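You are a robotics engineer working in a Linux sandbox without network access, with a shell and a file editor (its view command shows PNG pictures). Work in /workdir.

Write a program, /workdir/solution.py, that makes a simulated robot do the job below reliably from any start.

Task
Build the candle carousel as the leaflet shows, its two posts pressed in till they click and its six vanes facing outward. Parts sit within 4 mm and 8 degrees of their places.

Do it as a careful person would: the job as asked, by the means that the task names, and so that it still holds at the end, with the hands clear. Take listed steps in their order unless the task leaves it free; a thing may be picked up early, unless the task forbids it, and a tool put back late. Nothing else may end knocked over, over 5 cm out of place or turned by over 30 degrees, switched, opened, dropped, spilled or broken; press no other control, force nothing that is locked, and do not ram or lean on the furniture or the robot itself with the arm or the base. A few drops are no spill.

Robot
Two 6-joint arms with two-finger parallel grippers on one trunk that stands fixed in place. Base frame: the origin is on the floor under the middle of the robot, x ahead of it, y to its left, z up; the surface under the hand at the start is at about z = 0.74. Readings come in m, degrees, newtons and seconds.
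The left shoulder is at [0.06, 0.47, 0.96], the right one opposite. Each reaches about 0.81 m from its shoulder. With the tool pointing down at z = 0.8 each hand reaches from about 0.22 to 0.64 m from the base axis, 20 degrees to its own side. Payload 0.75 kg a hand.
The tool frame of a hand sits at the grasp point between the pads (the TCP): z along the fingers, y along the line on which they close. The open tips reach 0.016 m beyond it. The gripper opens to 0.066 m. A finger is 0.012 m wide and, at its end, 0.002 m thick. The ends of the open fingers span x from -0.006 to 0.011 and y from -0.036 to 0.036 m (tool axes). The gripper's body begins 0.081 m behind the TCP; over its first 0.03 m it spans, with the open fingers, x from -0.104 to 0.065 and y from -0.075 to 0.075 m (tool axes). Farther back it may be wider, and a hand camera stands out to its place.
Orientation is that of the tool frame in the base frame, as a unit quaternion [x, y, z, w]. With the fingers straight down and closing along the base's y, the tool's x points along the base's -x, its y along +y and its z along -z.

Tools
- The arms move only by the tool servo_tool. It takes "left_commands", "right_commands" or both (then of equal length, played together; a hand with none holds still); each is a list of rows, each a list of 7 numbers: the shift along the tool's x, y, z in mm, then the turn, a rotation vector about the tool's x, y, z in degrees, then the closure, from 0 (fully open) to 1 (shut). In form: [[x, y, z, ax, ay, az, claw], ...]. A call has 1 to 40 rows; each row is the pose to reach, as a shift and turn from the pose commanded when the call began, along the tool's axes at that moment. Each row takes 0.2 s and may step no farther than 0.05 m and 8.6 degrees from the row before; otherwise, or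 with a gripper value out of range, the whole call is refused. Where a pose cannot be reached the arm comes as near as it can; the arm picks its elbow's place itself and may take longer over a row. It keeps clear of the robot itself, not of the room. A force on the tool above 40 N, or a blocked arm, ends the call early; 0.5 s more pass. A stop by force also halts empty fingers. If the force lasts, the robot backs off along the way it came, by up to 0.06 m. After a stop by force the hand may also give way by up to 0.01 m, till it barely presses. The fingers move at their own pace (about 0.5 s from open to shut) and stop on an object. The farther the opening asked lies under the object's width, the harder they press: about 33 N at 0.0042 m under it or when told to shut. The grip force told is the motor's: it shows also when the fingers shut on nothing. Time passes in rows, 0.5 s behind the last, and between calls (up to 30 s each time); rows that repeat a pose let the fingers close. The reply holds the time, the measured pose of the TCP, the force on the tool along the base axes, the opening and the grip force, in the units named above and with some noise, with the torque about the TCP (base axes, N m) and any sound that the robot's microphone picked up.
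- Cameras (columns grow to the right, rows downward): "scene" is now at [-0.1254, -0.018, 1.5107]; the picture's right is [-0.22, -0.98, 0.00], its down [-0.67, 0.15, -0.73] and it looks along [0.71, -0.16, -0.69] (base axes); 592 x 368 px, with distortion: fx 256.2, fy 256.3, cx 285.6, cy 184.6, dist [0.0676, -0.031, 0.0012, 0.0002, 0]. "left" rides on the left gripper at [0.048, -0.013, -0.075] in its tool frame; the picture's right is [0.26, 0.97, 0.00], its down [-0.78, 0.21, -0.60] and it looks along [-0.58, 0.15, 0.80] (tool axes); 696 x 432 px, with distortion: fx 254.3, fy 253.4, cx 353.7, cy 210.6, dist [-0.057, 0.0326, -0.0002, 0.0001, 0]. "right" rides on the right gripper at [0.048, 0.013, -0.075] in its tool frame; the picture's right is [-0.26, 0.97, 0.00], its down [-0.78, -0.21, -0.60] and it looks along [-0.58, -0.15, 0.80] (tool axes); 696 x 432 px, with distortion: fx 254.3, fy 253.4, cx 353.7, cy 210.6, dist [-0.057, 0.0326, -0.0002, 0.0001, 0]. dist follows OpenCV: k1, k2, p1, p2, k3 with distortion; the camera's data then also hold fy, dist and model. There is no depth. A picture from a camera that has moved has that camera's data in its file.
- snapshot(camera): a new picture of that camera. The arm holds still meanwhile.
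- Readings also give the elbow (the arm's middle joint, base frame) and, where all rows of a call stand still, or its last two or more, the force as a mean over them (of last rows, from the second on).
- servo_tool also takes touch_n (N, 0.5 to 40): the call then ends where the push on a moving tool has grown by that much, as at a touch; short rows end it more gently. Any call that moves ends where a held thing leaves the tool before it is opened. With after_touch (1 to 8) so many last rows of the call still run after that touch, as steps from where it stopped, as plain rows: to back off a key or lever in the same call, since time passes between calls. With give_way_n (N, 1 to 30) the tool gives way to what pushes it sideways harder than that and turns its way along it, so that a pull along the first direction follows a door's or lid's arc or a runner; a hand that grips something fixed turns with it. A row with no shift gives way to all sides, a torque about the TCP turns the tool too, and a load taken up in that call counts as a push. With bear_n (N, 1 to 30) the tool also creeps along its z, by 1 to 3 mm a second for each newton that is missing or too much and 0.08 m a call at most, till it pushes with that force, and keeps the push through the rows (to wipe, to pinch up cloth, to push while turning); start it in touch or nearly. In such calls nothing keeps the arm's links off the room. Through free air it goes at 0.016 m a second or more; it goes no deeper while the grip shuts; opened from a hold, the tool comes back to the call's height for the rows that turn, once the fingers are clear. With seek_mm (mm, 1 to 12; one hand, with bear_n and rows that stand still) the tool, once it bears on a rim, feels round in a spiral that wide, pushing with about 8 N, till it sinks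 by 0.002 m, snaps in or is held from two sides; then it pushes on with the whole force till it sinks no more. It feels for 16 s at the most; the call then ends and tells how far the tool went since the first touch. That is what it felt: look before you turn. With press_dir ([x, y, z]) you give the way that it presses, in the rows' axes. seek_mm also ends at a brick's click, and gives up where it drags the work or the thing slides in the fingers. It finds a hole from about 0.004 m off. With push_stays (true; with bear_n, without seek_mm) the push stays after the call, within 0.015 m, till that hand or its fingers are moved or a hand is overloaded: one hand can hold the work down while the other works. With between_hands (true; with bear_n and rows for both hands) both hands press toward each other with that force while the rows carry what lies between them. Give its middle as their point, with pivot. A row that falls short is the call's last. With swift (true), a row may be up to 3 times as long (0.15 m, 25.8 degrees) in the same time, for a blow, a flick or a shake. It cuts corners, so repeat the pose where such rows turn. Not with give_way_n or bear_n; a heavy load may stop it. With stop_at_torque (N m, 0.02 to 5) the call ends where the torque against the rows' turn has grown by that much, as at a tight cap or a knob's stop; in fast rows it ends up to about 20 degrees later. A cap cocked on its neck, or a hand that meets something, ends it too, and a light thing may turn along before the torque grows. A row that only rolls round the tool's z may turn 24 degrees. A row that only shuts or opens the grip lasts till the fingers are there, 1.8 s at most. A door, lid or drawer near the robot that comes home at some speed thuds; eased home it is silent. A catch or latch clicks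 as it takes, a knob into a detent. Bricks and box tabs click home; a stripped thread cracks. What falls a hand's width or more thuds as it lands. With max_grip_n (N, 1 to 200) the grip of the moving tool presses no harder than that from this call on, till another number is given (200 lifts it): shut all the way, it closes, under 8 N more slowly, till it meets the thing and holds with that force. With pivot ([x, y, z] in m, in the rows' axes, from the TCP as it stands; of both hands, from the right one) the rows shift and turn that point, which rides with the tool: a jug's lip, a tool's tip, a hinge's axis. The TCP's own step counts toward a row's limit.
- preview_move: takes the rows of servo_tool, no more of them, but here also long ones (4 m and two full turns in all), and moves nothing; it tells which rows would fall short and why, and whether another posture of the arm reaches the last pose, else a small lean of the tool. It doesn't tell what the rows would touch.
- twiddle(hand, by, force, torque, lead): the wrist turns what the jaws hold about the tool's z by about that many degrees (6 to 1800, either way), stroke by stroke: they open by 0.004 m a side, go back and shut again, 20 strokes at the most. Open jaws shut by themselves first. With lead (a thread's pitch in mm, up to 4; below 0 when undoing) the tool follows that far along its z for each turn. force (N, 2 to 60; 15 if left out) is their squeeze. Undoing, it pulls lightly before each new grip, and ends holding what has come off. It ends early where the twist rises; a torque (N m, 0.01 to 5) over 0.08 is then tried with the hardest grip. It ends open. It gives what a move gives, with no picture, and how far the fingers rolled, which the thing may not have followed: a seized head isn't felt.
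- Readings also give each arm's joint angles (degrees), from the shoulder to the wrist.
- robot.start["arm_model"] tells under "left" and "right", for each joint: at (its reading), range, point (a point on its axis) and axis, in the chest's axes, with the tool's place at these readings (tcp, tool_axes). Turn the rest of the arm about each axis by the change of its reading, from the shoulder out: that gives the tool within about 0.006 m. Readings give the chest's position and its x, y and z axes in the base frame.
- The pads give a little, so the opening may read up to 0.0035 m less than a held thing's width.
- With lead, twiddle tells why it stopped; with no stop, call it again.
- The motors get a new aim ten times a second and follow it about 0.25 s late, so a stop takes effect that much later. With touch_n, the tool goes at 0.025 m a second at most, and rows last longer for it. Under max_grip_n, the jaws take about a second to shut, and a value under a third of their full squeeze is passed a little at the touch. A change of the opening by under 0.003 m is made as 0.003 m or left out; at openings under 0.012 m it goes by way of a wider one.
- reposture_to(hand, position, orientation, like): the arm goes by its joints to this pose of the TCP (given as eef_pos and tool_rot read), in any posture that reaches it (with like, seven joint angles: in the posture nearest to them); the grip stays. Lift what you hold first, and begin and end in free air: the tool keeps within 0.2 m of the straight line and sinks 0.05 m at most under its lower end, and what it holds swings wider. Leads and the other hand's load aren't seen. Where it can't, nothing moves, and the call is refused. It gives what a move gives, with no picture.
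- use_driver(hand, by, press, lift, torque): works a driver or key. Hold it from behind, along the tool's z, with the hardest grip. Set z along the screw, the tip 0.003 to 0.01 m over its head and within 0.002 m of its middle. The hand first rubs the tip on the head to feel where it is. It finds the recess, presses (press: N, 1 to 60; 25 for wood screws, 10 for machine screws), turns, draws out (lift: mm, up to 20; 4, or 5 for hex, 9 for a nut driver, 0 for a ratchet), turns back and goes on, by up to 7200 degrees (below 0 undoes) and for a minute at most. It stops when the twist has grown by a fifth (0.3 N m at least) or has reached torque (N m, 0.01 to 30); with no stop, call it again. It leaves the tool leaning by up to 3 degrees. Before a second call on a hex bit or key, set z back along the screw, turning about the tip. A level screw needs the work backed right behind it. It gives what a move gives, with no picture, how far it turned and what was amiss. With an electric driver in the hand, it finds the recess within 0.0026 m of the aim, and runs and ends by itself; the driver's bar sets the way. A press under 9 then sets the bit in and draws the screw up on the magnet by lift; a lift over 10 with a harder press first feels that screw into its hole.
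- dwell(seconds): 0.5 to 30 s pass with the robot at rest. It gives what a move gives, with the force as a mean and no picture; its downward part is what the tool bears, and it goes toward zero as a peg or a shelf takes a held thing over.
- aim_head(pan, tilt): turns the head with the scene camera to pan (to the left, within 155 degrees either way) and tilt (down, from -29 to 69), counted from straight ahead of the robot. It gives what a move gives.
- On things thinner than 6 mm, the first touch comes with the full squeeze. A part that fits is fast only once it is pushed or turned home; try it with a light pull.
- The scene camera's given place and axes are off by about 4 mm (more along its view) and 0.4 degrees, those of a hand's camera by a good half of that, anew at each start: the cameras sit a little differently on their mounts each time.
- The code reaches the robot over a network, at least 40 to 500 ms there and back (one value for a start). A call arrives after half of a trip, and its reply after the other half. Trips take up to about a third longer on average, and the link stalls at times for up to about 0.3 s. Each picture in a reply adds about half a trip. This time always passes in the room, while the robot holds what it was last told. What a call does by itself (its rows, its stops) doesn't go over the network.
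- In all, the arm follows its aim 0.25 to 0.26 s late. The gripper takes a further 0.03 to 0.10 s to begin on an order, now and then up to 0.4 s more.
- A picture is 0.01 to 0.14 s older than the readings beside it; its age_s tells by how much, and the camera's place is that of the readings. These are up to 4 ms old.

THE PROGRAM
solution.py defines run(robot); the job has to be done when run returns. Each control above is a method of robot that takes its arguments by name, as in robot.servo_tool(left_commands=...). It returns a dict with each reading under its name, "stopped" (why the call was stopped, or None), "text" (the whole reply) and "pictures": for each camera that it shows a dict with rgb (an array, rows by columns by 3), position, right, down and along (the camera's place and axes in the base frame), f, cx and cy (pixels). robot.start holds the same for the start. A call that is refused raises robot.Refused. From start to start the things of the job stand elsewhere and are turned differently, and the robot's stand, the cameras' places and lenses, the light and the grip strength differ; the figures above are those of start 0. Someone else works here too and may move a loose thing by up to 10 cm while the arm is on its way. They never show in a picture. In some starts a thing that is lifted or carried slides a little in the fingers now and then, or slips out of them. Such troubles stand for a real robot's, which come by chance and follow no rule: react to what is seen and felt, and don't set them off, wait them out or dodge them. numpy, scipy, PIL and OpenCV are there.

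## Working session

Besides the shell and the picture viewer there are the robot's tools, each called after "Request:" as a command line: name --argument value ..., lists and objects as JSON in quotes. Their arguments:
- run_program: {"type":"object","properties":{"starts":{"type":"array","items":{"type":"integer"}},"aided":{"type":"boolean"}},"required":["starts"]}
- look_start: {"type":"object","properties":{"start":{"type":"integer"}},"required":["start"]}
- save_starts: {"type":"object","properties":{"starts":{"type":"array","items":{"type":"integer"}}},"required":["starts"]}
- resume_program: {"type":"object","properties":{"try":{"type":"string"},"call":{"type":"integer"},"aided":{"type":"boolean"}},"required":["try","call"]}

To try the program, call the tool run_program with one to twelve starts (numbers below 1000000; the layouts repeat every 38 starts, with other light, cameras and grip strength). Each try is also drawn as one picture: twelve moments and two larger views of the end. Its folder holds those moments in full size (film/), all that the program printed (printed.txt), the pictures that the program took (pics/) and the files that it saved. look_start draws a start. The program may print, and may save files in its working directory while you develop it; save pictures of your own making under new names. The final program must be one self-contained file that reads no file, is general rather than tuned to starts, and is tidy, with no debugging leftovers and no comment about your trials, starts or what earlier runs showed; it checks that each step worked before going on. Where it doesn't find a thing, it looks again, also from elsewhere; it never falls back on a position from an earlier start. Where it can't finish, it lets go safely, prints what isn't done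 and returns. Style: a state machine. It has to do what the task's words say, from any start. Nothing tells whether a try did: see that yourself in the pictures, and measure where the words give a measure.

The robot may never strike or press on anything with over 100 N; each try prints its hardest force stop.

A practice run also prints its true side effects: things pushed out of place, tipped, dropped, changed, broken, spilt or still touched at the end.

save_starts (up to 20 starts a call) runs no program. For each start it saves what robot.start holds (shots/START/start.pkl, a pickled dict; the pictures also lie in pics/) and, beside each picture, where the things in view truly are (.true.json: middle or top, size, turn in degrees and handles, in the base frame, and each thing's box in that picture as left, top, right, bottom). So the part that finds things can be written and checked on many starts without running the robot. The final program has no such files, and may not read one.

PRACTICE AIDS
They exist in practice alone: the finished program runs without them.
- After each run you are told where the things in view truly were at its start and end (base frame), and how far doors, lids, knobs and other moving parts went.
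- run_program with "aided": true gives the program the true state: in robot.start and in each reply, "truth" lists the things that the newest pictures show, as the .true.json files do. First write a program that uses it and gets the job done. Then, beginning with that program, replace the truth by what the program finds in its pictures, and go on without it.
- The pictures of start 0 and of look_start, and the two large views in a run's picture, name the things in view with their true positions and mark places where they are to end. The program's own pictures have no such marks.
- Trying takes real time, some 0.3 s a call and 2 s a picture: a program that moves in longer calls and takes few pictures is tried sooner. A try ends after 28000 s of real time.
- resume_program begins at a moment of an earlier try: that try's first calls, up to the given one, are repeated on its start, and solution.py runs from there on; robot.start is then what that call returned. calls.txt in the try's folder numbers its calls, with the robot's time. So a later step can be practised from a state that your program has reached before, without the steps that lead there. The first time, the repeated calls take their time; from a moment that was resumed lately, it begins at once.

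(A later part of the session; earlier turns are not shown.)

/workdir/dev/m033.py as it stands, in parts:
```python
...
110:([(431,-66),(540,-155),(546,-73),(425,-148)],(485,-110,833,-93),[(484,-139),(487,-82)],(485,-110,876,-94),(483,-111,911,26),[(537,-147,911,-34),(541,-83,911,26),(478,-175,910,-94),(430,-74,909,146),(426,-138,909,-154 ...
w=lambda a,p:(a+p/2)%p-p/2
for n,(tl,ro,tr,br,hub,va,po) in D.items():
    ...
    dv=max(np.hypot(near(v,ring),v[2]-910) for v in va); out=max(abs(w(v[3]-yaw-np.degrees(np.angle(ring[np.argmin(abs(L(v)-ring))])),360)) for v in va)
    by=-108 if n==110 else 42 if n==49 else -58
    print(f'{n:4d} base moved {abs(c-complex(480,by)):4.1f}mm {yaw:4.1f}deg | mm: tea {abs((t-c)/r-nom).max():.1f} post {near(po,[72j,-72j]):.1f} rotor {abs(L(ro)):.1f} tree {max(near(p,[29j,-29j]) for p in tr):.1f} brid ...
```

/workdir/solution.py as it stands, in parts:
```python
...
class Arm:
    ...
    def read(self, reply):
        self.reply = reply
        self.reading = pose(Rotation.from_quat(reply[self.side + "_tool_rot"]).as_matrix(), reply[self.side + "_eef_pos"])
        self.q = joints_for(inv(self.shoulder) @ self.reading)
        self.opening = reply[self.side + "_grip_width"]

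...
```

View /workdir/pics/t56.png

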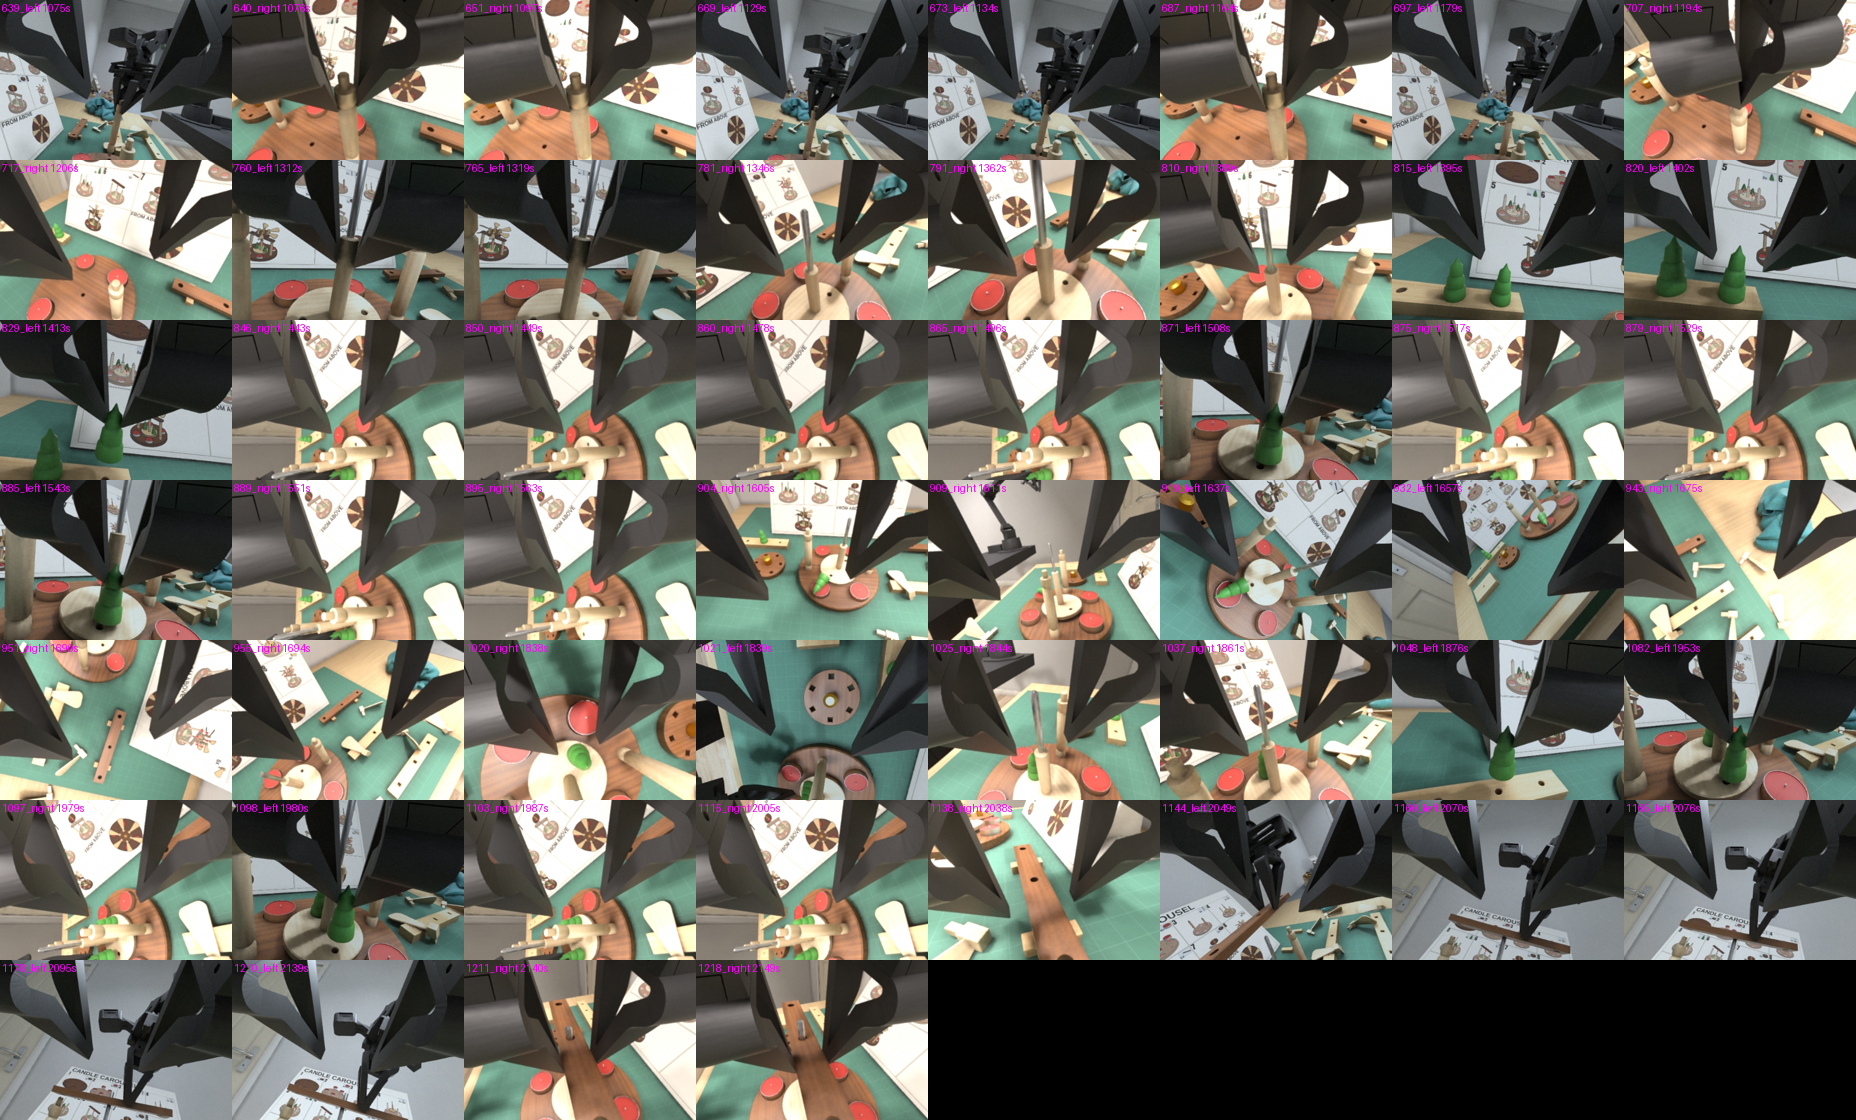

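Request:
run_program --starts '[63,65,66,68,70,73,74,75,137,169]' --aided false

```text
start 63: the program ran to its end; ended at 2821 s after 1715 calls; force stops 0; side effects: none; picture: runs/034_start63/film.png
truly, at the start (base frame, m): red tealight middle [0.338, 0.299, 0.755], turned -57.0 degrees; red tealight middle [0.345, 0.098, 0.757], turned -64.0 degrees; red tealight middle [0.31, 0.229, 0.757], turned 101.0 degrees; red tealight middle [0.315, 0.017, 0.757], turned -171.0 degrees; carousel rotor middle [0.484, 0.275, 0.829], turned 69.0 degrees; little tree middle [0.58, 0.157, 0.784], turned -90.0 degrees; little tree middle [0.58, 0.107, 0.784], turned -90.0 degrees; bridge bar middle [0.59, -0.283, 0.765], turned -90.0 degrees; vane hub middle [0.495, 0.117, 0.768], turned -90.0 degrees; carousel vane middle [0.33, -0.124, 0.761], turned 99.0 degrees; carousel vane middle [0.371, -0.273, 0.767], turned 0.0 degrees; carousel vane middle [0.371, -0.338, 0.767], turned 0.0 degrees; carousel vane middle [0.501, -0.232, 0.761], turned -117.0 degrees; carousel vane middle [0.424, -0.416, 0.754], turned 9.0 degrees; carousel vane middle [0.53, -0.384, 0.761], turned -147.0 degrees; carousel post middle [0.58, 0.262, 0.817], turned -90.0 degrees
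truly, at the end (base frame, m): red tealight middle [0.544, -0.029, 0.77], turned 172.0 degrees; red tealight middle [0.428, -0.036, 0.77], turned -46.0 degrees; red tealight middle [0.547, -0.111, 0.77], turned 73.0 degrees; red tealight middle [0.432, -0.117, 0.77], turned 166.0 degrees; carousel rotor middle [0.487, -0.074, 0.833], turned -92.0 degrees; little tree middle [0.489, -0.045, 0.798], turned -131.0 degrees; little tree middle [0.487, -0.103, 0.798], turned -8.0 degrees; bridge bar middle [0.487, -0.074, 0.876], turned -87.0 degrees; vane hub middle [0.486, -0.075, 0.911], turned -147.0 degrees; carousel vane middle [0.429, -0.046, 0.91], turned 153.0 degrees; carousel vane middle [0.49, -0.139, 0.908], turned -87.0 degrees; carousel vane middle [0.544, -0.104, 0.91], turned -27.0 degrees; carousel vane middle [0.483, -0.011, 0.912], turned 93.0 degrees; carousel vane middle [0.54, -0.04, 0.912], turned 33.0 degrees; carousel vane middle [0.433, -0.11, 0.908], turned -147.0 degrees; carousel post middle [0.484, -0.002, 0.819], turned -119.0 degrees
build_in: a post does not find its way in
build_in: a bridge does not find its way in
build_in: something is in the right hand's way
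build_in: a bridge does not find its way in
build_in: a bridge does not find its way in
fetch: a hub is not where it was
The carousel is built.

start 65: the program ran to its end; ended at 2312 s after 1435 calls; force stops 0; side effects: none; picture: runs/034_start65/film.png
truly, at the start (base frame, m): red tealight middle [0.341, 0.036, 0.757], turned -107.0 degrees; red tealight middle [0.352, 0.123, 0.757], turned 155.0 degrees; red tealight middle [0.305, 0.185, 0.757], turned -12.0 degrees; red tealight middle [0.394, 0.192, 0.757], turned 7.0 degrees; carousel rotor middle [0.454, 0.342, 0.814], turned -25.0 degrees; little tree middle [0.58, 0.157, 0.784], turned -90.0 degrees; little tree middle [0.58, 0.107, 0.784], turned -90.0 degrees; bridge bar middle [0.59, -0.283, 0.765], turned -90.0 degrees; vane hub middle [0.663, 0.262, 0.768], turned 153.0 degrees; carousel vane middle [0.352, -0.198, 0.759], turned -3.0 degrees; carousel vane middle [0.371, -0.273, 0.767], turned 0.0 degrees; carousel vane middle [0.332, -0.386, 0.761], turned -33.0 degrees; carousel vane middle [0.488, -0.276, 0.771], turned 179.0 degrees; carousel vane middle [0.324, -0.13, 0.761], turned -110.0 degrees; carousel vane middle [0.518, -0.335, 0.761], turned 33.0 degrees; carousel post middle [0.58, 0.262, 0.817], turned -90.0 degrees
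truly, at the end (base frame, m): red tealight middle [0.432, -0.107, 0.77], turned -124.0 degrees; red tealight middle [0.43, -0.025, 0.77], turned 36.0 degrees; red tealight middle [0.549, -0.103, 0.77], turned -11.0 degrees; red tealight middle [0.547, -0.022, 0.77], turned -103.0 degrees; carousel rotor middle [0.49, -0.065, 0.833], turned 89.0 degrees; little tree middle [0.489, -0.094, 0.798], turned -34.0 degrees; little tree middle [0.49, -0.036, 0.798], turned -172.0 degrees; bridge bar middle [0.49, -0.065, 0.876], turned -88.0 degrees; vane hub middle [0.49, -0.067, 0.911], turned 31.0 degrees; carousel vane middle [0.492, -0.131, 0.909], turned -89.0 degrees; carousel vane middle [0.435, -0.1, 0.91], turned -149.0 degrees; carousel vane middle [0.545, -0.033, 0.91], turned 31.0 degrees; carousel vane middle [0.547, -0.098, 0.909], turned -29.0 degrees; carousel vane middle [0.434, -0.036, 0.911], turned 151.0 degrees; carousel vane middle [0.489, -0.002, 0.911], turned 91.0 degrees; carousel post middle [0.487, 0.007, 0.819], turned -110.0 degrees
build_in: a tealight sticks on its way in
build_in: a tealight does not find its way in
fetch: a tealight is not where it was
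click: a post did not click
The carousel is built.

start 66: the program ran to its end; ended at 1108 s after 487 calls; force stops 0; side effects: none; picture: runs/034_start66/film.png
truly, at the start (base frame, m): red tealight middle [0.33, 0.037, 0.757], turned 24.0 degrees; red tealight middle [0.352, 0.104, 0.757], turned 74.0 degrees; red tealight middle [0.408, 0.2, 0.757], turned -63.0 degrees; red tealight middle [0.335, 0.297, 0.756], turned -53.0 degrees; carousel rotor middle [0.44, 0.291, 0.829], turned 4.0 degrees; little tree middle [0.58, 0.157, 0.784], turned -90.0 degrees; little tree middle [0.58, 0.107, 0.784], turned -90.0 degrees; bridge bar middle [0.59, -0.283, 0.765], turned -90.0 degrees; vane hub middle [0.495, 0.117, 0.768], turned -90.0 degrees; carousel vane middle [0.406, -0.21, 0.761], turned 4.0 degrees; carousel vane middle [0.316, -0.135, 0.761], turned 103.0 degrees; carousel vane middle [0.377, -0.39, 0.752], turned -101.0 degrees; carousel vane middle [0.688, -0.329, 0.761], turned -96.0 degrees; carousel vane middle [0.441, -0.426, 0.756], turned -129.0 degrees; carousel vane middle [0.486, -0.338, 0.767], turned 0.0 degrees; carousel post middle [0.58, 0.262, 0.817], turned -90.0 degrees
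truly, at the end (base frame, m): red tealight middle [0.424, -0.098, 0.77], turned 16.0 degrees; red tealight middle [0.423, -0.018, 0.77], turned 75.0 degrees; red tealight middle [0.538, -0.017, 0.77], turned 179.0 degrees; red tealight middle [0.539, -0.097, 0.77], turned 170.0 degrees; carousel rotor middle [0.44, 0.291, 0.829], turned 4.0 degrees; little tree middle [0.58, 0.157, 0.784], turned -90.0 degrees; little tree middle [0.58, 0.107, 0.784], turned -90.0 degrees; bridge bar middle [0.59, -0.283, 0.765], turned -90.0 degrees; vane hub middle [0.495, 0.117, 0.768], turned -90.0 degrees; carousel vane middle [0.406, -0.21, 0.761], turned 4.0 degrees; carousel vane middle [0.316, -0.135, 0.761], turned 103.0 degrees; carousel vane middle [0.377, -0.39, 0.752], turned -101.0 degrees; carousel vane middle [0.688, -0.329, 0.761], turned -96.0 degrees; carousel vane middle [0.441, -0.426, 0.756], turned -129.0 degrees; carousel vane middle [0.486, -0.338, 0.767], turned 0.0 degrees; carousel post middle [0.48, 0.014, 0.819], turned -119.0 degrees
take_stock: a tealight is not found
prise: no hand reaches a post
prise: no hand reaches a post
prise: no hand reaches a post
prise: no hand reaches a post
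prise: no hand reaches a post
prise: no hand reaches a post
prise: no hand reaches a post
prise: no hand reaches a post
prise: no hand reaches a post
prise: no hand reaches a post
prise: no hand reaches a post
prise: no hand reaches a post
prise: no hand reaches a post
prise: no hand reaches a post
prise: no hand reaches a post
prise: no hand reaches a post
prise: no hand reaches a post
Not done: post (1 missing), rotor (1 missing), tree (2 missing), bridge (1 missing), hub (1 missing), vane (6 missing)

start 68: the program ran to its end; ended at 2581 s after 1478 calls; force stops 0; side effects: none; picture: runs/034_start68/film.png
truly, at the start (base frame, m): red tealight middle [0.328, 0.133, 0.757], turned -143.0 degrees; red tealight middle [0.302, 0.202, 0.757], turned -71.0 degrees; red tealight middle [0.343, 0.407, 0.753], turned -159.0 degrees; red tealight middle [0.33, 0.021, 0.757], turned -39.0 degrees; carousel rotor middle [0.464, 0.383, 0.829], turned 0.0 degrees; little tree middle [0.58, 0.257, 0.784], turned -90.0 degrees; little tree middle [0.58, 0.207, 0.784], turned -90.0 degrees; bridge bar middle [0.59, -0.183, 0.765], turned -90.0 degrees; vane hub middle [0.438, 0.225, 0.768], turned -163.0 degrees; carousel vane middle [0.35, -0.1, 0.76], turned -33.0 degrees; carousel vane middle [0.292, -0.163, 0.755], turned 14.0 degrees; carousel vane middle [0.496, -0.252, 0.77], turned 170.0 degrees; carousel vane middle [0.618, -0.317, 0.753], turned -5.0 degrees; carousel vane middle [0.442, -0.162, 0.763], turned -76.0 degrees; carousel vane middle [0.433, -0.317, 0.756], turned -176.0 degrees; carousel post middle [0.58, 0.362, 0.817], turned -90.0 degrees
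truly, at the end (base frame, m): red tealight middle [0.419, -0.006, 0.77], turned 66.0 degrees; red tealight middle [0.535, -0.004, 0.77], turned 35.0 degrees; red tealight middle [0.534, 0.076, 0.77], turned 61.0 degrees; red tealight middle [0.418, 0.074, 0.77], turned -26.0 degrees; carousel rotor middle [0.477, 0.035, 0.833], turned 87.0 degrees; little tree middle [0.476, 0.006, 0.798], turned -27.0 degrees; little tree middle [0.478, 0.064, 0.798], turned -169.0 degrees; bridge bar middle [0.477, 0.035, 0.876], turned -89.0 degrees; vane hub middle [0.478, 0.034, 0.911], turned 151.0 degrees; carousel vane middle [0.423, 0.001, 0.91], turned -149.0 degrees; carousel vane middle [0.533, 0.067, 0.91], turned 31.0 degrees; carousel vane middle [0.422, 0.066, 0.911], turned 151.0 degrees; carousel vane middle [0.479, -0.03, 0.91], turned -89.0 degrees; carousel vane middle [0.534, 0.003, 0.909], turned -29.0 degrees; carousel vane middle [0.477, 0.099, 0.91], turned 91.0 degrees; carousel post middle [0.478, -0.037, 0.819], turned 137.0 degrees
build_in: a tealight sticks on its way in
The carousel is built.

start 70: the program ran to its end; ended at 2683 s after 1447 calls; force stops 0; side effects: none; picture: runs/034_start70/film.png
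truly, at the start (base frame, m): red tealight middle [0.382, 0.203, 0.757], turned -123.0 degrees; red tealight middle [0.305, 0.242, 0.757], turned 1.0 degrees; red tealight middle [0.305, 0.021, 0.757], turned 158.0 degrees; red tealight middle [0.319, 0.094, 0.757], turned 168.0 degrees; carousel rotor middle [0.417, 0.355, 0.829], turned -15.0 degrees; little tree middle [0.58, 0.257, 0.784], turned -90.0 degrees; little tree middle [0.58, 0.207, 0.784], turned -90.0 degrees; bridge bar middle [0.59, -0.183, 0.765], turned -90.0 degrees; vane hub middle [0.495, 0.217, 0.768], turned -90.0 degrees; carousel vane middle [0.371, -0.108, 0.767], turned 0.0 degrees; carousel vane middle [0.322, -0.202, 0.768], turned -11.0 degrees; carousel vane middle [0.304, -0.108, 0.761], turned -87.0 degrees; carousel vane middle [0.348, -0.357, 0.752], turned 171.0 degrees; carousel vane middle [0.427, -0.18, 0.773], turned -48.0 degrees; carousel vane middle [0.487, -0.266, 0.759], turned 1.0 degrees; carousel post middle [0.58, 0.362, 0.817], turned -90.0 degrees
truly, at the end (base frame, m): red tealight middle [0.54, 0.077, 0.77], turned -170.0 degrees; red tealight middle [0.539, -0.004, 0.77], turned -124.0 degrees; red tealight middle [0.423, -0.002, 0.77], turned 169.0 degrees; red tealight middle [0.425, 0.079, 0.77], turned 170.0 degrees; carousel rotor middle [0.482, 0.037, 0.833], turned 85.0 degrees; little tree middle [0.479, 0.009, 0.798], turned -26.0 degrees; little tree middle [0.484, 0.066, 0.798], turned -163.0 degrees; bridge bar middle [0.482, 0.037, 0.876], turned -92.0 degrees; vane hub middle [0.483, 0.036, 0.911], turned -92.0 degrees; carousel vane middle [0.482, -0.028, 0.909], turned -92.0 degrees; carousel vane middle [0.54, 0.067, 0.909], turned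 29.0 degrees; carousel vane middle [0.428, 0.07, 0.911], turned 148.0 degrees; carousel vane middle [0.427, 0.005, 0.91], turned -152.0 degrees; carousel vane middle [0.485, 0.1, 0.911], turned 88.0 degrees; carousel vane middle [0.538, 0.003, 0.909], turned -32.0 degrees; carousel post middle [0.479, -0.034, 0.819], turned 163.0 degrees
build_in: a vane does not find its way in
build_in: a vane does not find its way in
The carousel is built.

start 73: the program ran to its end; ended at 1974 s after 1124 calls; force stops 0; side effects: none; picture: runs/034_start73/film.png
truly, at the start (base frame, m): red tealight middle [0.529, 0.305, 0.757], turned -114.0 degrees; red tealight middle [0.336, 0.139, 0.757], turned -23.0 degrees; red tealight middle [0.325, 0.307, 0.757], turned -102.0 degrees; red tealight middle [0.312, 0.064, 0.757], turned 75.0 degrees; carousel rotor middle [0.484, 0.433, 0.814], turned -100.0 degrees; little tree middle [0.58, 0.257, 0.784], turned -90.0 degrees; little tree middle [0.58, 0.207, 0.784], turned -90.0 degrees; bridge bar middle [0.59, -0.183, 0.765], turned -90.0 degrees; vane hub middle [0.495, 0.217, 0.768], turned -90.0 degrees; carousel vane middle [0.431, -0.321, 0.752], turned 158.0 degrees; carousel vane middle [0.333, 0.003, 0.761], turned -5.0 degrees; carousel vane middle [0.371, -0.238, 0.767], turned 0.0 degrees; carousel vane middle [0.407, -0.153, 0.761], turned -49.0 degrees; carousel vane middle [0.497, -0.215, 0.769], turned -178.0 degrees; carousel vane middle [0.659, -0.234, 0.761], turned 4.0 degrees; carousel post middle [0.58, 0.362, 0.817], turned -90.0 degrees
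truly, at the end (base frame, m): red tealight middle [0.543, -0.01, 0.77], turned -148.0 degrees; red tealight middle [0.427, 0.072, 0.77], turned -25.0 degrees; red tealight middle [0.544, 0.071, 0.77], turned -48.0 degrees; red tealight middle [0.426, -0.008, 0.77], turned 53.0 degrees; carousel rotor middle [0.485, 0.031, 0.833], turned -91.0 degrees; little tree middle [0.485, 0.06, 0.798], turned -59.0 degrees; little tree middle [0.484, 0.002, 0.798], turned -3.0 degrees; bridge bar middle [0.485, 0.031, 0.876], turned -91.0 degrees; vane hub middle [0.486, 0.029, 0.911], turned -91.0 degrees; carousel vane middle [0.487, 0.094, 0.911], turned 89.0 degrees; carousel vane middle [0.431, 0.062, 0.912], turned 149.0 degrees; carousel vane middle [0.43, -0.002, 0.91], turned -151.0 degrees; carousel vane middle [0.486, -0.035, 0.909], turned -91.0 degrees; carousel vane middle [0.541, -0.003, 0.908], turned -31.0 degrees; carousel vane middle [0.542, 0.061, 0.91], turned 29.0 degrees; carousel post middle [0.484, -0.041, 0.819], turned -105.0 degrees
fetch: a tealight is not where it was
fetch: a tealight is not where it was
The carousel is built.

start 74: the program ran to its end; ended at 2009 s after 1145 calls; force stops 0; side effects: none; picture: runs/034_start74/film.png
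truly, at the start (base frame, m): red tealight middle [0.333, -0.104, 0.757], turned -159.0 degrees; red tealight middle [0.314, 0.023, 0.757], turned -106.0 degrees; red tealight middle [0.316, 0.15, 0.757], turned 57.0 degrees; red tealight middle [0.402, 0.132, 0.757], turned -90.0 degrees; carousel rotor middle [0.475, 0.232, 0.829], turned -90.0 degrees; little tree middle [0.58, 0.157, 0.784], turned -90.0 degrees; little tree middle [0.58, 0.107, 0.784], turned -90.0 degrees; bridge bar middle [0.59, -0.283, 0.765], turned -90.0 degrees; vane hub middle [0.495, 0.117, 0.768], turned -90.0 degrees; carousel vane middle [0.371, -0.208, 0.767], turned 0.0 degrees; carousel vane middle [0.371, -0.273, 0.767], turned 0.0 degrees; carousel vane middle [0.424, -0.333, 0.771], turned -3.0 degrees; carousel vane middle [0.486, -0.208, 0.767], turned 0.0 degrees; carousel vane middle [0.468, -0.294, 0.765], turned 163.0 degrees; carousel vane middle [0.334, -0.418, 0.754], turned -1.0 degrees; carousel post middle [0.58, 0.262, 0.817], turned -90.0 degrees
truly, at the end (base frame, m): red tealight middle [0.435, -0.098, 0.77], turned -155.0 degrees; red tealight middle [0.43, -0.018, 0.77], turned -119.0 degrees; red tealight middle [0.547, -0.012, 0.77], turned 36.0 degrees; red tealight middle [0.551, -0.093, 0.77], turned -133.0 degrees; carousel rotor middle [0.49, -0.056, 0.833], turned 92.0 degrees; little tree middle [0.489, -0.027, 0.798], turned -105.0 degrees; little tree middle [0.491, -0.084, 0.798], turned 30.0 degrees; bridge bar middle [0.491, -0.056, 0.876], turned -87.0 degrees; vane hub middle [0.49, -0.057, 0.911], turned -27.0 degrees; carousel vane middle [0.436, -0.091, 0.909], turned -147.0 degrees; carousel vane middle [0.432, -0.027, 0.91],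 turned 153.0 degrees; carousel vane middle [0.486, 0.008, 0.911], turned 93.0 degrees; carousel vane middle [0.547, -0.086, 0.91], turned -27.0 degrees; carousel vane middle [0.544, -0.022, 0.911], turned 33.0 degrees; carousel vane middle [0.493, -0.121, 0.909], turned -87.0 degrees; carousel post middle [0.487, 0.017, 0.819], turned -98.0 degrees
fetch: a tealight is not where it was
build_in: the place for a bridge has moved
fetch: a vane cannot be made out in the fingers
fetch: a vane is not where it was
The carousel is built.

start 75: the program ran to its end; ended at 2760 s after 1314 calls; force stops 0; side effects: none; picture: runs/034_start75/film.png
truly, at the start (base frame, m): red tealight middle [0.31, 0.001, 0.757], turned -24.0 degrees; red tealight middle [0.335, 0.147, 0.757], turned -90.0 degrees; red tealight middle [0.35, 0.242, 0.757], turned 155.0 degrees; red tealight middle [0.329, 0.071, 0.757], turned 84.0 degrees; carousel rotor middle [0.475, 0.232, 0.829], turned -90.0 degrees; little tree middle [0.58, 0.157, 0.784], turned -90.0 degrees; little tree middle [0.58, 0.107, 0.784], turned -90.0 degrees; bridge bar middle [0.59, -0.283, 0.765], turned -90.0 degrees; vane hub middle [0.68, 0.235, 0.768], turned 102.0 degrees; carousel vane middle [0.484, -0.231, 0.761], turned -104.0 degrees; carousel vane middle [0.316, -0.23, 0.761], turned 64.0 degrees; carousel vane middle [0.328, -0.118, 0.761], turned 76.0 degrees; carousel vane middle [0.526, -0.216, 0.761], turned 87.0 degrees; carousel vane middle [0.355, -0.42, 0.75], turned 151.0 degrees; carousel vane middle [0.481, -0.375, 0.761], turned -112.0 degrees; carousel post middle [0.58, 0.262, 0.817], turned -90.0 degrees
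truly, at the end (base frame, m): red tealight middle [0.427, -0.098, 0.77], turned -35.0 degrees; red tealight middle [0.543, -0.098, 0.77], turned -172.0 degrees; red tealight middle [0.542, -0.017, 0.77], turned 43.0 degrees; red tealight middle [0.426, -0.017, 0.77], turned 70.0 degrees; carousel rotor middle [0.484, -0.058, 0.833], turned -88.0 degrees; little tree middle [0.484, -0.029, 0.798], turned -130.0 degrees; little tree middle [0.486, -0.087, 0.798], turned 4.0 degrees; bridge bar middle [0.485, -0.058, 0.876], turned -90.0 degrees; vane hub middle [0.484, -0.058, 0.911], turned -150.0 degrees; carousel vane middle [0.428, -0.026, 0.91], turned 150.0 degrees; carousel vane middle [0.539, -0.09, 0.91], turned -30.0 degrees; carousel vane middle [0.539, -0.025, 0.91], turned 30.0 degrees; carousel vane middle [0.484, -0.122, 0.91], turned -90.0 degrees; carousel vane middle [0.483, 0.006, 0.91], turned 90.0 degrees; carousel vane middle [0.428, -0.09, 0.91], turned -150.0 degrees; carousel post middle [0.485, 0.014, 0.819], turned -115.0 degrees
click: a post did not click
click: a post did not click
click: a post did not click
click: a post did not click
The carousel is built.

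start 137: the program ran to its end; ended at 2349 s after 1210 calls; force stops 0; side effects: none; picture: runs/034_start137/film.png
truly, at the start (base frame, m): red tealight middle [0.302, 0.035, 0.757], turned -162.0 degrees; red tealight middle [0.31, -0.132, 0.757], turned -85.0 degrees; red tealight middle [0.334, -0.066, 0.757], turned -58.0 degrees; red tealight middle [0.383, 0.038, 0.757], turned 159.0 degrees; carousel rotor middle [0.484, 0.176, 0.829], turned -35.0 degrees; little tree middle [0.58, 0.057, 0.784], turned -90.0 degrees; little tree middle [0.58, 0.007, 0.784], turned -90.0 degrees; bridge bar middle [0.59, -0.383, 0.765], turned -90.0 degrees; vane hub middle [0.495, 0.017, 0.768], turned -90.0 degrees; carousel vane middle [0.345, -0.518, 0.754], turned -56.0 degrees; carousel vane middle [0.371, -0.373, 0.767], turned 0.0 degrees; carousel vane middle [0.31, -0.347, 0.761], turned -92.0 degrees; carousel vane middle [0.488, -0.311, 0.771], turned 167.0 degrees; carousel vane middle [0.315, -0.249, 0.759], turned -104.0 degrees; carousel vane middle [0.49, -0.504, 0.754], turned 29.0 degrees; carousel post middle [0.58, 0.162, 0.817], turned -90.0 degrees
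truly, at the end (base frame, m): red tealight middle [0.422, -0.119, 0.77], turned 180.0 degrees; red tealight middle [0.418, -0.201, 0.77], turned -100.0 degrees; red tealight middle [0.534, -0.207, 0.77], turned -103.0 degrees; red tealight middle [0.538, -0.126, 0.77], turned 143.0 degrees; carousel rotor middle [0.478, -0.162, 0.833], turned -93.0 degrees; little tree middle [0.477, -0.192, 0.798], turned -121.0 degrees; little tree middle [0.48, -0.134, 0.798], turned -120.0 degrees; bridge bar middle [0.478, -0.163, 0.876], turned -93.0 degrees; vane hub middle [0.478, -0.161, 0.911], turned -32.0 degrees; carousel vane middle [0.533, -0.195, 0.911], turned -32.0 degrees; carousel vane middle [0.424, -0.127, 0.909], turned 148.0 degrees; carousel vane middle [0.535, -0.131, 0.909], turned 28.0 degrees; carousel vane middle [0.476, -0.225, 0.912], turned -92.0 degrees; carousel vane middle [0.48, -0.097, 0.908], turned 88.0 degrees; carousel vane middle [0.421, -0.191, 0.911], turned -152.0 degrees; carousel post middle [0.481, -0.091, 0.819], turned -67.0 degrees
build_in: a tealight does not sit in its place
build_in: a post does not find its way in
build_in: something is in the left hand's way
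The carousel is built.

start 169: the program ran to its end; ended at 2440 s after 1445 calls; force stops 0; side effects: none; picture: runs/034_start169/film.png
truly, at the start (base frame, m): red tealight middle [0.398, 0.133, 0.757], turned 135.0 degrees; red tealight middle [0.316, -0.044, 0.757], turned -105.0 degrees; red tealight middle [0.31, 0.307, 0.753], turned -180.0 degrees; red tealight middle [0.678, 0.199, 0.757], turned 40.0 degrees; carousel rotor middle [0.504, 0.344, 0.814], turned 164.0 degrees; little tree middle [0.58, 0.157, 0.784], turned -90.0 degrees; little tree middle [0.58, 0.107, 0.784], turned -90.0 degrees; bridge bar middle [0.59, -0.283, 0.765], turned -90.0 degrees; vane hub middle [0.495, 0.117, 0.768], turned -90.0 degrees; carousel vane middle [0.383, -0.225, 0.763], turned 149.0 degrees; carousel vane middle [0.349, -0.381, 0.759], turned 6.0 degrees; carousel vane middle [0.371, -0.338, 0.767], turned 0.0 degrees; carousel vane middle [0.511, -0.216, 0.761], turned 141.0 degrees; carousel vane middle [0.453, -0.436, 0.75], turned 169.0 degrees; carousel vane middle [0.32, -0.106, 0.761], turned 40.0 degrees; carousel post middle [0.58, 0.262, 0.817], turned -90.0 degrees
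truly, at the end (base frame, m): red tealight middle [0.424, -0.023, 0.77], turned 80.0 degrees; red tealight middle [0.425, -0.103, 0.77], turned -123.0 degrees; red tealight middle [0.539, -0.022, 0.77], turned 41.0 degrees; red tealight middle [0.541, -0.103, 0.77], turned 59.0 degrees; carousel rotor middle [0.482, -0.063, 0.833], turned 91.0 degrees; little tree middle [0.483, -0.092, 0.798], turned -15.0 degrees; little tree middle [0.482, -0.034, 0.798], turned -126.0 degrees; bridge bar middle [0.482, -0.063, 0.876], turned -90.0 degrees; vane hub middle [0.483, -0.064, 0.911], turned 30.0 degrees; carousel vane middle [0.482, -0.128, 0.91], turned -90.0 degrees; carousel vane middle [0.538, -0.096, 0.91], turned -30.0 degrees; carousel vane middle [0.427, -0.095, 0.91], turned -150.0 degrees; carousel vane middle [0.538, -0.031, 0.91], turned 30.0 degrees; carousel vane middle [0.427, -0.031, 0.91], turned 150.0 degrees; carousel vane middle [0.483, 0.001, 0.91], turned 90.0 degrees; carousel post middle [0.482, 0.009, 0.819], turned -120.0 degrees
fetch: a tealight is not where it was
build_in: a tree sticks on its way in
build_in: something is in the right hand's way
build_in: a vane does not find its way in
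The carousel is built.
```

```bash
cd /workdir
python - <<'EOF'
s=open('dev/m033.py').read(); a=s.index('D={'); b=s.index('w=lambda')
D='''D={
63:([(544,-29),(428,-36),(547,-111),(432,-117)],(487,-74,833,-92),[(489,-45),(487,-103)],(487,-74,876,-87),(486,-75,911,-147),[(429,-46,910,153),(490,-139,908,-87),(544,-104,910,-27),(483,-11,912,93),(540,-40,912,33),(433,-110,908,-147)],(484,-2)),
65:([(432,-107),(430,-25),(549,-103),(547,-22)],(490,-65,833,89),[(489,-94),(490,-36)],(490,-65,876,-88),(490,-67,911,31),[(492,-131,909,-89),(435,-100,910,-149),(545,-33,910,31),(547,-98,909,-29),(434,-36,911,151),(489,-2,911,91)],(487,7)),
68:([(419,-6),(535,-4),(534,76),(418,74)],(477,35,833,87),[(476,6),(478,64)],(477,35,876,-89),(478,34,911,151),[(423,1,910,-149),(533,67,910,31),(422,66,911,151),(479,-30,910,-89),(534,3,909,-29),(477,99,910,91)],(478,-37)),
70:([(540,77),(539,-4),(423,-2),(425,79)],(482,37,833,85),[(479,9),(484,66)],(482,37,876,-92),(483,36,911,-92),[(482,-28,909,-92),(540,67,909,29),(428,70,911,148),(427,5,910,-152),(485,100,911,88),(538,3,909,-32)],(479,-34)),
73:([(543,-10),(427,72),(544,71),(426,-8)],(485,31,833,-91),[(485,60),(484,2)],(485,31,876,-91),(486,29,911,-91),[(487,94,911,89),(431,62,912,149),(430,-2,910,-151),(486,-35,909,-91),(541,-3,908,-31),(542,61,910,29)],(484,-41)),
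74:([(435,-98),(430,-18),(547,-12),(551,-93)],(490,-56,833,92),[(489,-27),(491,-84)],(491,-56,876,-87),(490,-57,911,-27),[(436,-91,909,-147),(432,-27,910,153),(486,8,911,93),(547,-86,910,-27),(544,-22,911,33),(493,-121,909,-87)],(487,17)),
75:([(427,-98),(543,-98),(542,-17),(426,-17)],(484,-58,833,-88),[(484,-29),(486,-87)],(485,-58,876,-90),(484,-58,911,-150),[(428,-26,910,150),(539,-90,910,-30),(539,-25,910,30),(484,-122,910,-90),(483,6,910,90),(428,-90,910,-150)],(485,14)),
137:([(422,-119),(418,-201),(534,-207),(538,-126)],(478,-162,833,-93),[(477,-192),(480,-134)],(478,-163,876,-93),(478,-161,911,-32),[(533,-195,911,-32),(424,-127,909,148),(535,-131,909,28),(476,-225,912,-92),(480,-97,908,88),(421,-191,911,-152)],(481,-91)),
169:([(424,-23),(425,-103),(539,-22),(541,-103)],(482,-63,833,91),[(483,-92),(482,-34)],(482,-63,876,-90),(483,-64,911,30),[(482,-128,910,-90),(538,-96,910,-30),(427,-95,910,-150),(538,-31,910,30),(427,-31,910,150),(483,1,910,90)],(482,9))}
'''
s=(s[:a]+D+s[b:]).replace("by=-108 if n==110 else 42 if n==49 else -58","by=min((-158,-108,-58,-8,42),key=lambda y:abs(y-c.imag))")
open('dev/m034.py','w').write(s)
EOF
python dev/m034.py; tail -32 runs/034_start66/calls.txt | tr '\n' ';' | cut -c1-900; echo; ls runs/034_start66/pics/*.png | xargs -n1 basename | sort -n | tr '\n' ' ' | cut -c1-2600
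```

```text
  63 base moved 17.1mm  3.0deg | mm: tea 0.8 post 0.7 rotor 1.1 tree 2.8 bridge 1.1 hub 2.5 vane 3.1 | deg: rotor -5.0 bridge  0.0 hub  0.0 vane 0.0 seats 6
  65 base moved 11.4mm  1.6deg | mm: tea 0.9 post 0.9 rotor 0.9 tree 1.5 bridge 0.9 hub 2.8 vane 3.5 | deg: rotor -2.6 bridge  0.4 hub -0.6 vane 0.6 seats 6
  68 base moved  7.8mm  0.9deg | mm: tea 0.7 post 0.4 rotor 0.5 tree 2.0 bridge 0.5 hub 1.8 vane 2.0 | deg: rotor -3.9 bridge  0.1 hub  0.1 vane 0.1 seats 6
  70 base moved  4.8mm -1.0deg | mm: tea 0.5 post 1.6 rotor 0.6 tree 2.3 bridge 0.6 hub 2.0 vane 2.9 | deg: rotor -4.0 bridge -1.0 hub -1.0 vane 1.0 seats 6
  73 base moved 11.9mm -0.7deg | mm: tea 0.8 post 0.3 rotor 0.3 tree 0.7 bridge 0.3 hub 2.5 vane 3.2 | deg: rotor -0.3 bridge -0.3 hub -0.3 vane 0.3 seats 6
  74 base moved 11.1mm  2.9deg | mm: tea 0.9 post 0.4 rotor 1.1 tree 1.2 bridge 0.8 hub 1.9 vane 2.1 | deg: rotor -0.9 bridge  0.1 hub  0.1 vane 0.1 seats 6
  75 base moved  4.5mm  0.2deg | mm: tea 0.5 post 0.9 rotor 0.7 tree 1.5 bridge 0.7 hub 0.7 vane 1.5 | deg: rotor  1.8 bridge -0.2 hub -0.2 vane 0.2 seats 6
 137 base moved  5.6mm -3.1deg | mm: tea 0.7 post 0.9 rotor 1.3 tree 0.6 bridge 0.2 hub 2.3 vane 3.7 | deg: rotor  0.1 bridge  0.1 hub  1.1 vane 1.1 seats 6
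 169 base moved  5.3mm  0.5deg | mm: tea 1.0 post 0.5 rotor 0.4 tree 0.5 bridge 0.4 hub 1.5 vane 1.6 | deg: rotor  0.5 bridge -0.5 hub -0.5 vane 0.5 seats 6
456 983.5 s servo_tool;457 990.5 s servo_tool;458 991.6 s servo_tool;459 999.1 s servo_tool;460 1000.1 s servo_tool;461 1008.1 s servo_tool;462 1009.2 s servo_tool;463 1010.3 s servo_tool;464 1011.4 s servo_tool;465 1018.8 s servo_tool;466 1019.9 s servo_tool;467 1027.0 s servo_tool;468 1028.1 s servo_tool;469 1035.0 s servo_tool;470 1036.1 s servo_tool;471 1043.0 s servo_tool;472 1044.1 s servo_tool;473 1045.2 s servo_tool;474 1052.4 s servo_tool;475 1053.5 s servo_tool;476 1060.9 s servo_tool;477 1061.9 s servo_tool;478 1069.2 s servo_tool;479 1070.3 s servo_tool;480 1077.6 s servo_tool;481 1085.4 s servo_tool;482 1086.5 s servo_tool;483 1094.0 s servo_tool;484 1095.1 s servo_tool;485 1102.7 s servo_tool;486 1103.8 s servo_tool;487 1107.8 s servo_tool;

000_left.png 000_right.png 000_scene.png 005_scene.png 009_left.png 011_left.png 014_left.png 016_left.png 019_left.png 021_left.png 024_left.png 026_left.png 029_left.png 034_right.png 037_right.png 039_right.png 042_right.png 045_right.png 047_right.png 050_right.png 053_right.png 055_right.png 060_left.png 063_left.png 065_left.png 067_left.png 072_right.png 074_right.png 077_right.png 079_right.png 083_right.png 088_right.png 094_right.png 098_right.png 106_left.png 107_right.png 119_left.png 120_right.png 125_left.png 127_right.png 130_left.png 131_right.png 135_right.png 136_left.png 141_left.png 146_left.png 150_left.png 156_right.png 157_left.png 167_right.png 168_left.png 176_right.png 177_left.png 180_right.png 181_left.png 185_left.png 186_right.png 191_left.png 195_left.png 198_left.png 205_right.png 206_left.png 216_right.png 217_left.png 220_right.png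 221_left.png 224_left.png 225_right.png 230_left.png 232_left.png 234_left.png 236_left.png 238_left.png 241_left.png 243_left.png 245_left.png 247_left.png 251_right.png 254_right.png 256_right.png 258_right.png 260_right.png 262_right.png 264_right.png 267_right.png 269_right.png 274_left.png 276_left.png 278_left.png 280_left.png 284_right.png 287_right.png 289_right.png 291_right.png 298_left.png 300_left.png 302_left.png 304_left.png 306_left.png 308_left.png 311_left.png 313_left.png 315_left.png 319_right.png 321_right.png 323_right.png 325_right.png 328_right.png 330_right.png 332_right.png 334_right.png 336_right.png 341_left.png 343_left.png 345_left.png 347_left.png 351_right.png 353_right.png 355_right.png 357_right.png 362_left.png 366_left.png 369_left.png 372_left.png 382_left.png 387_right.png 392_right.png 397_right.png 400_right.png 407_left.png 408_right.png 419_left.png 420_right.png 424_left.png 425_right.png 432_left.png 433_right.png 436_left.png 437_right.png 441_right.png 442_left.png 447_left.png 451_left.png 454_left.png 460_right.png 461_left.png 466_right.png 467_left.png 470_right.png 471_left.png 474_left.png 475_right.png 481_left.png 486_left.png 494_left.png 
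```

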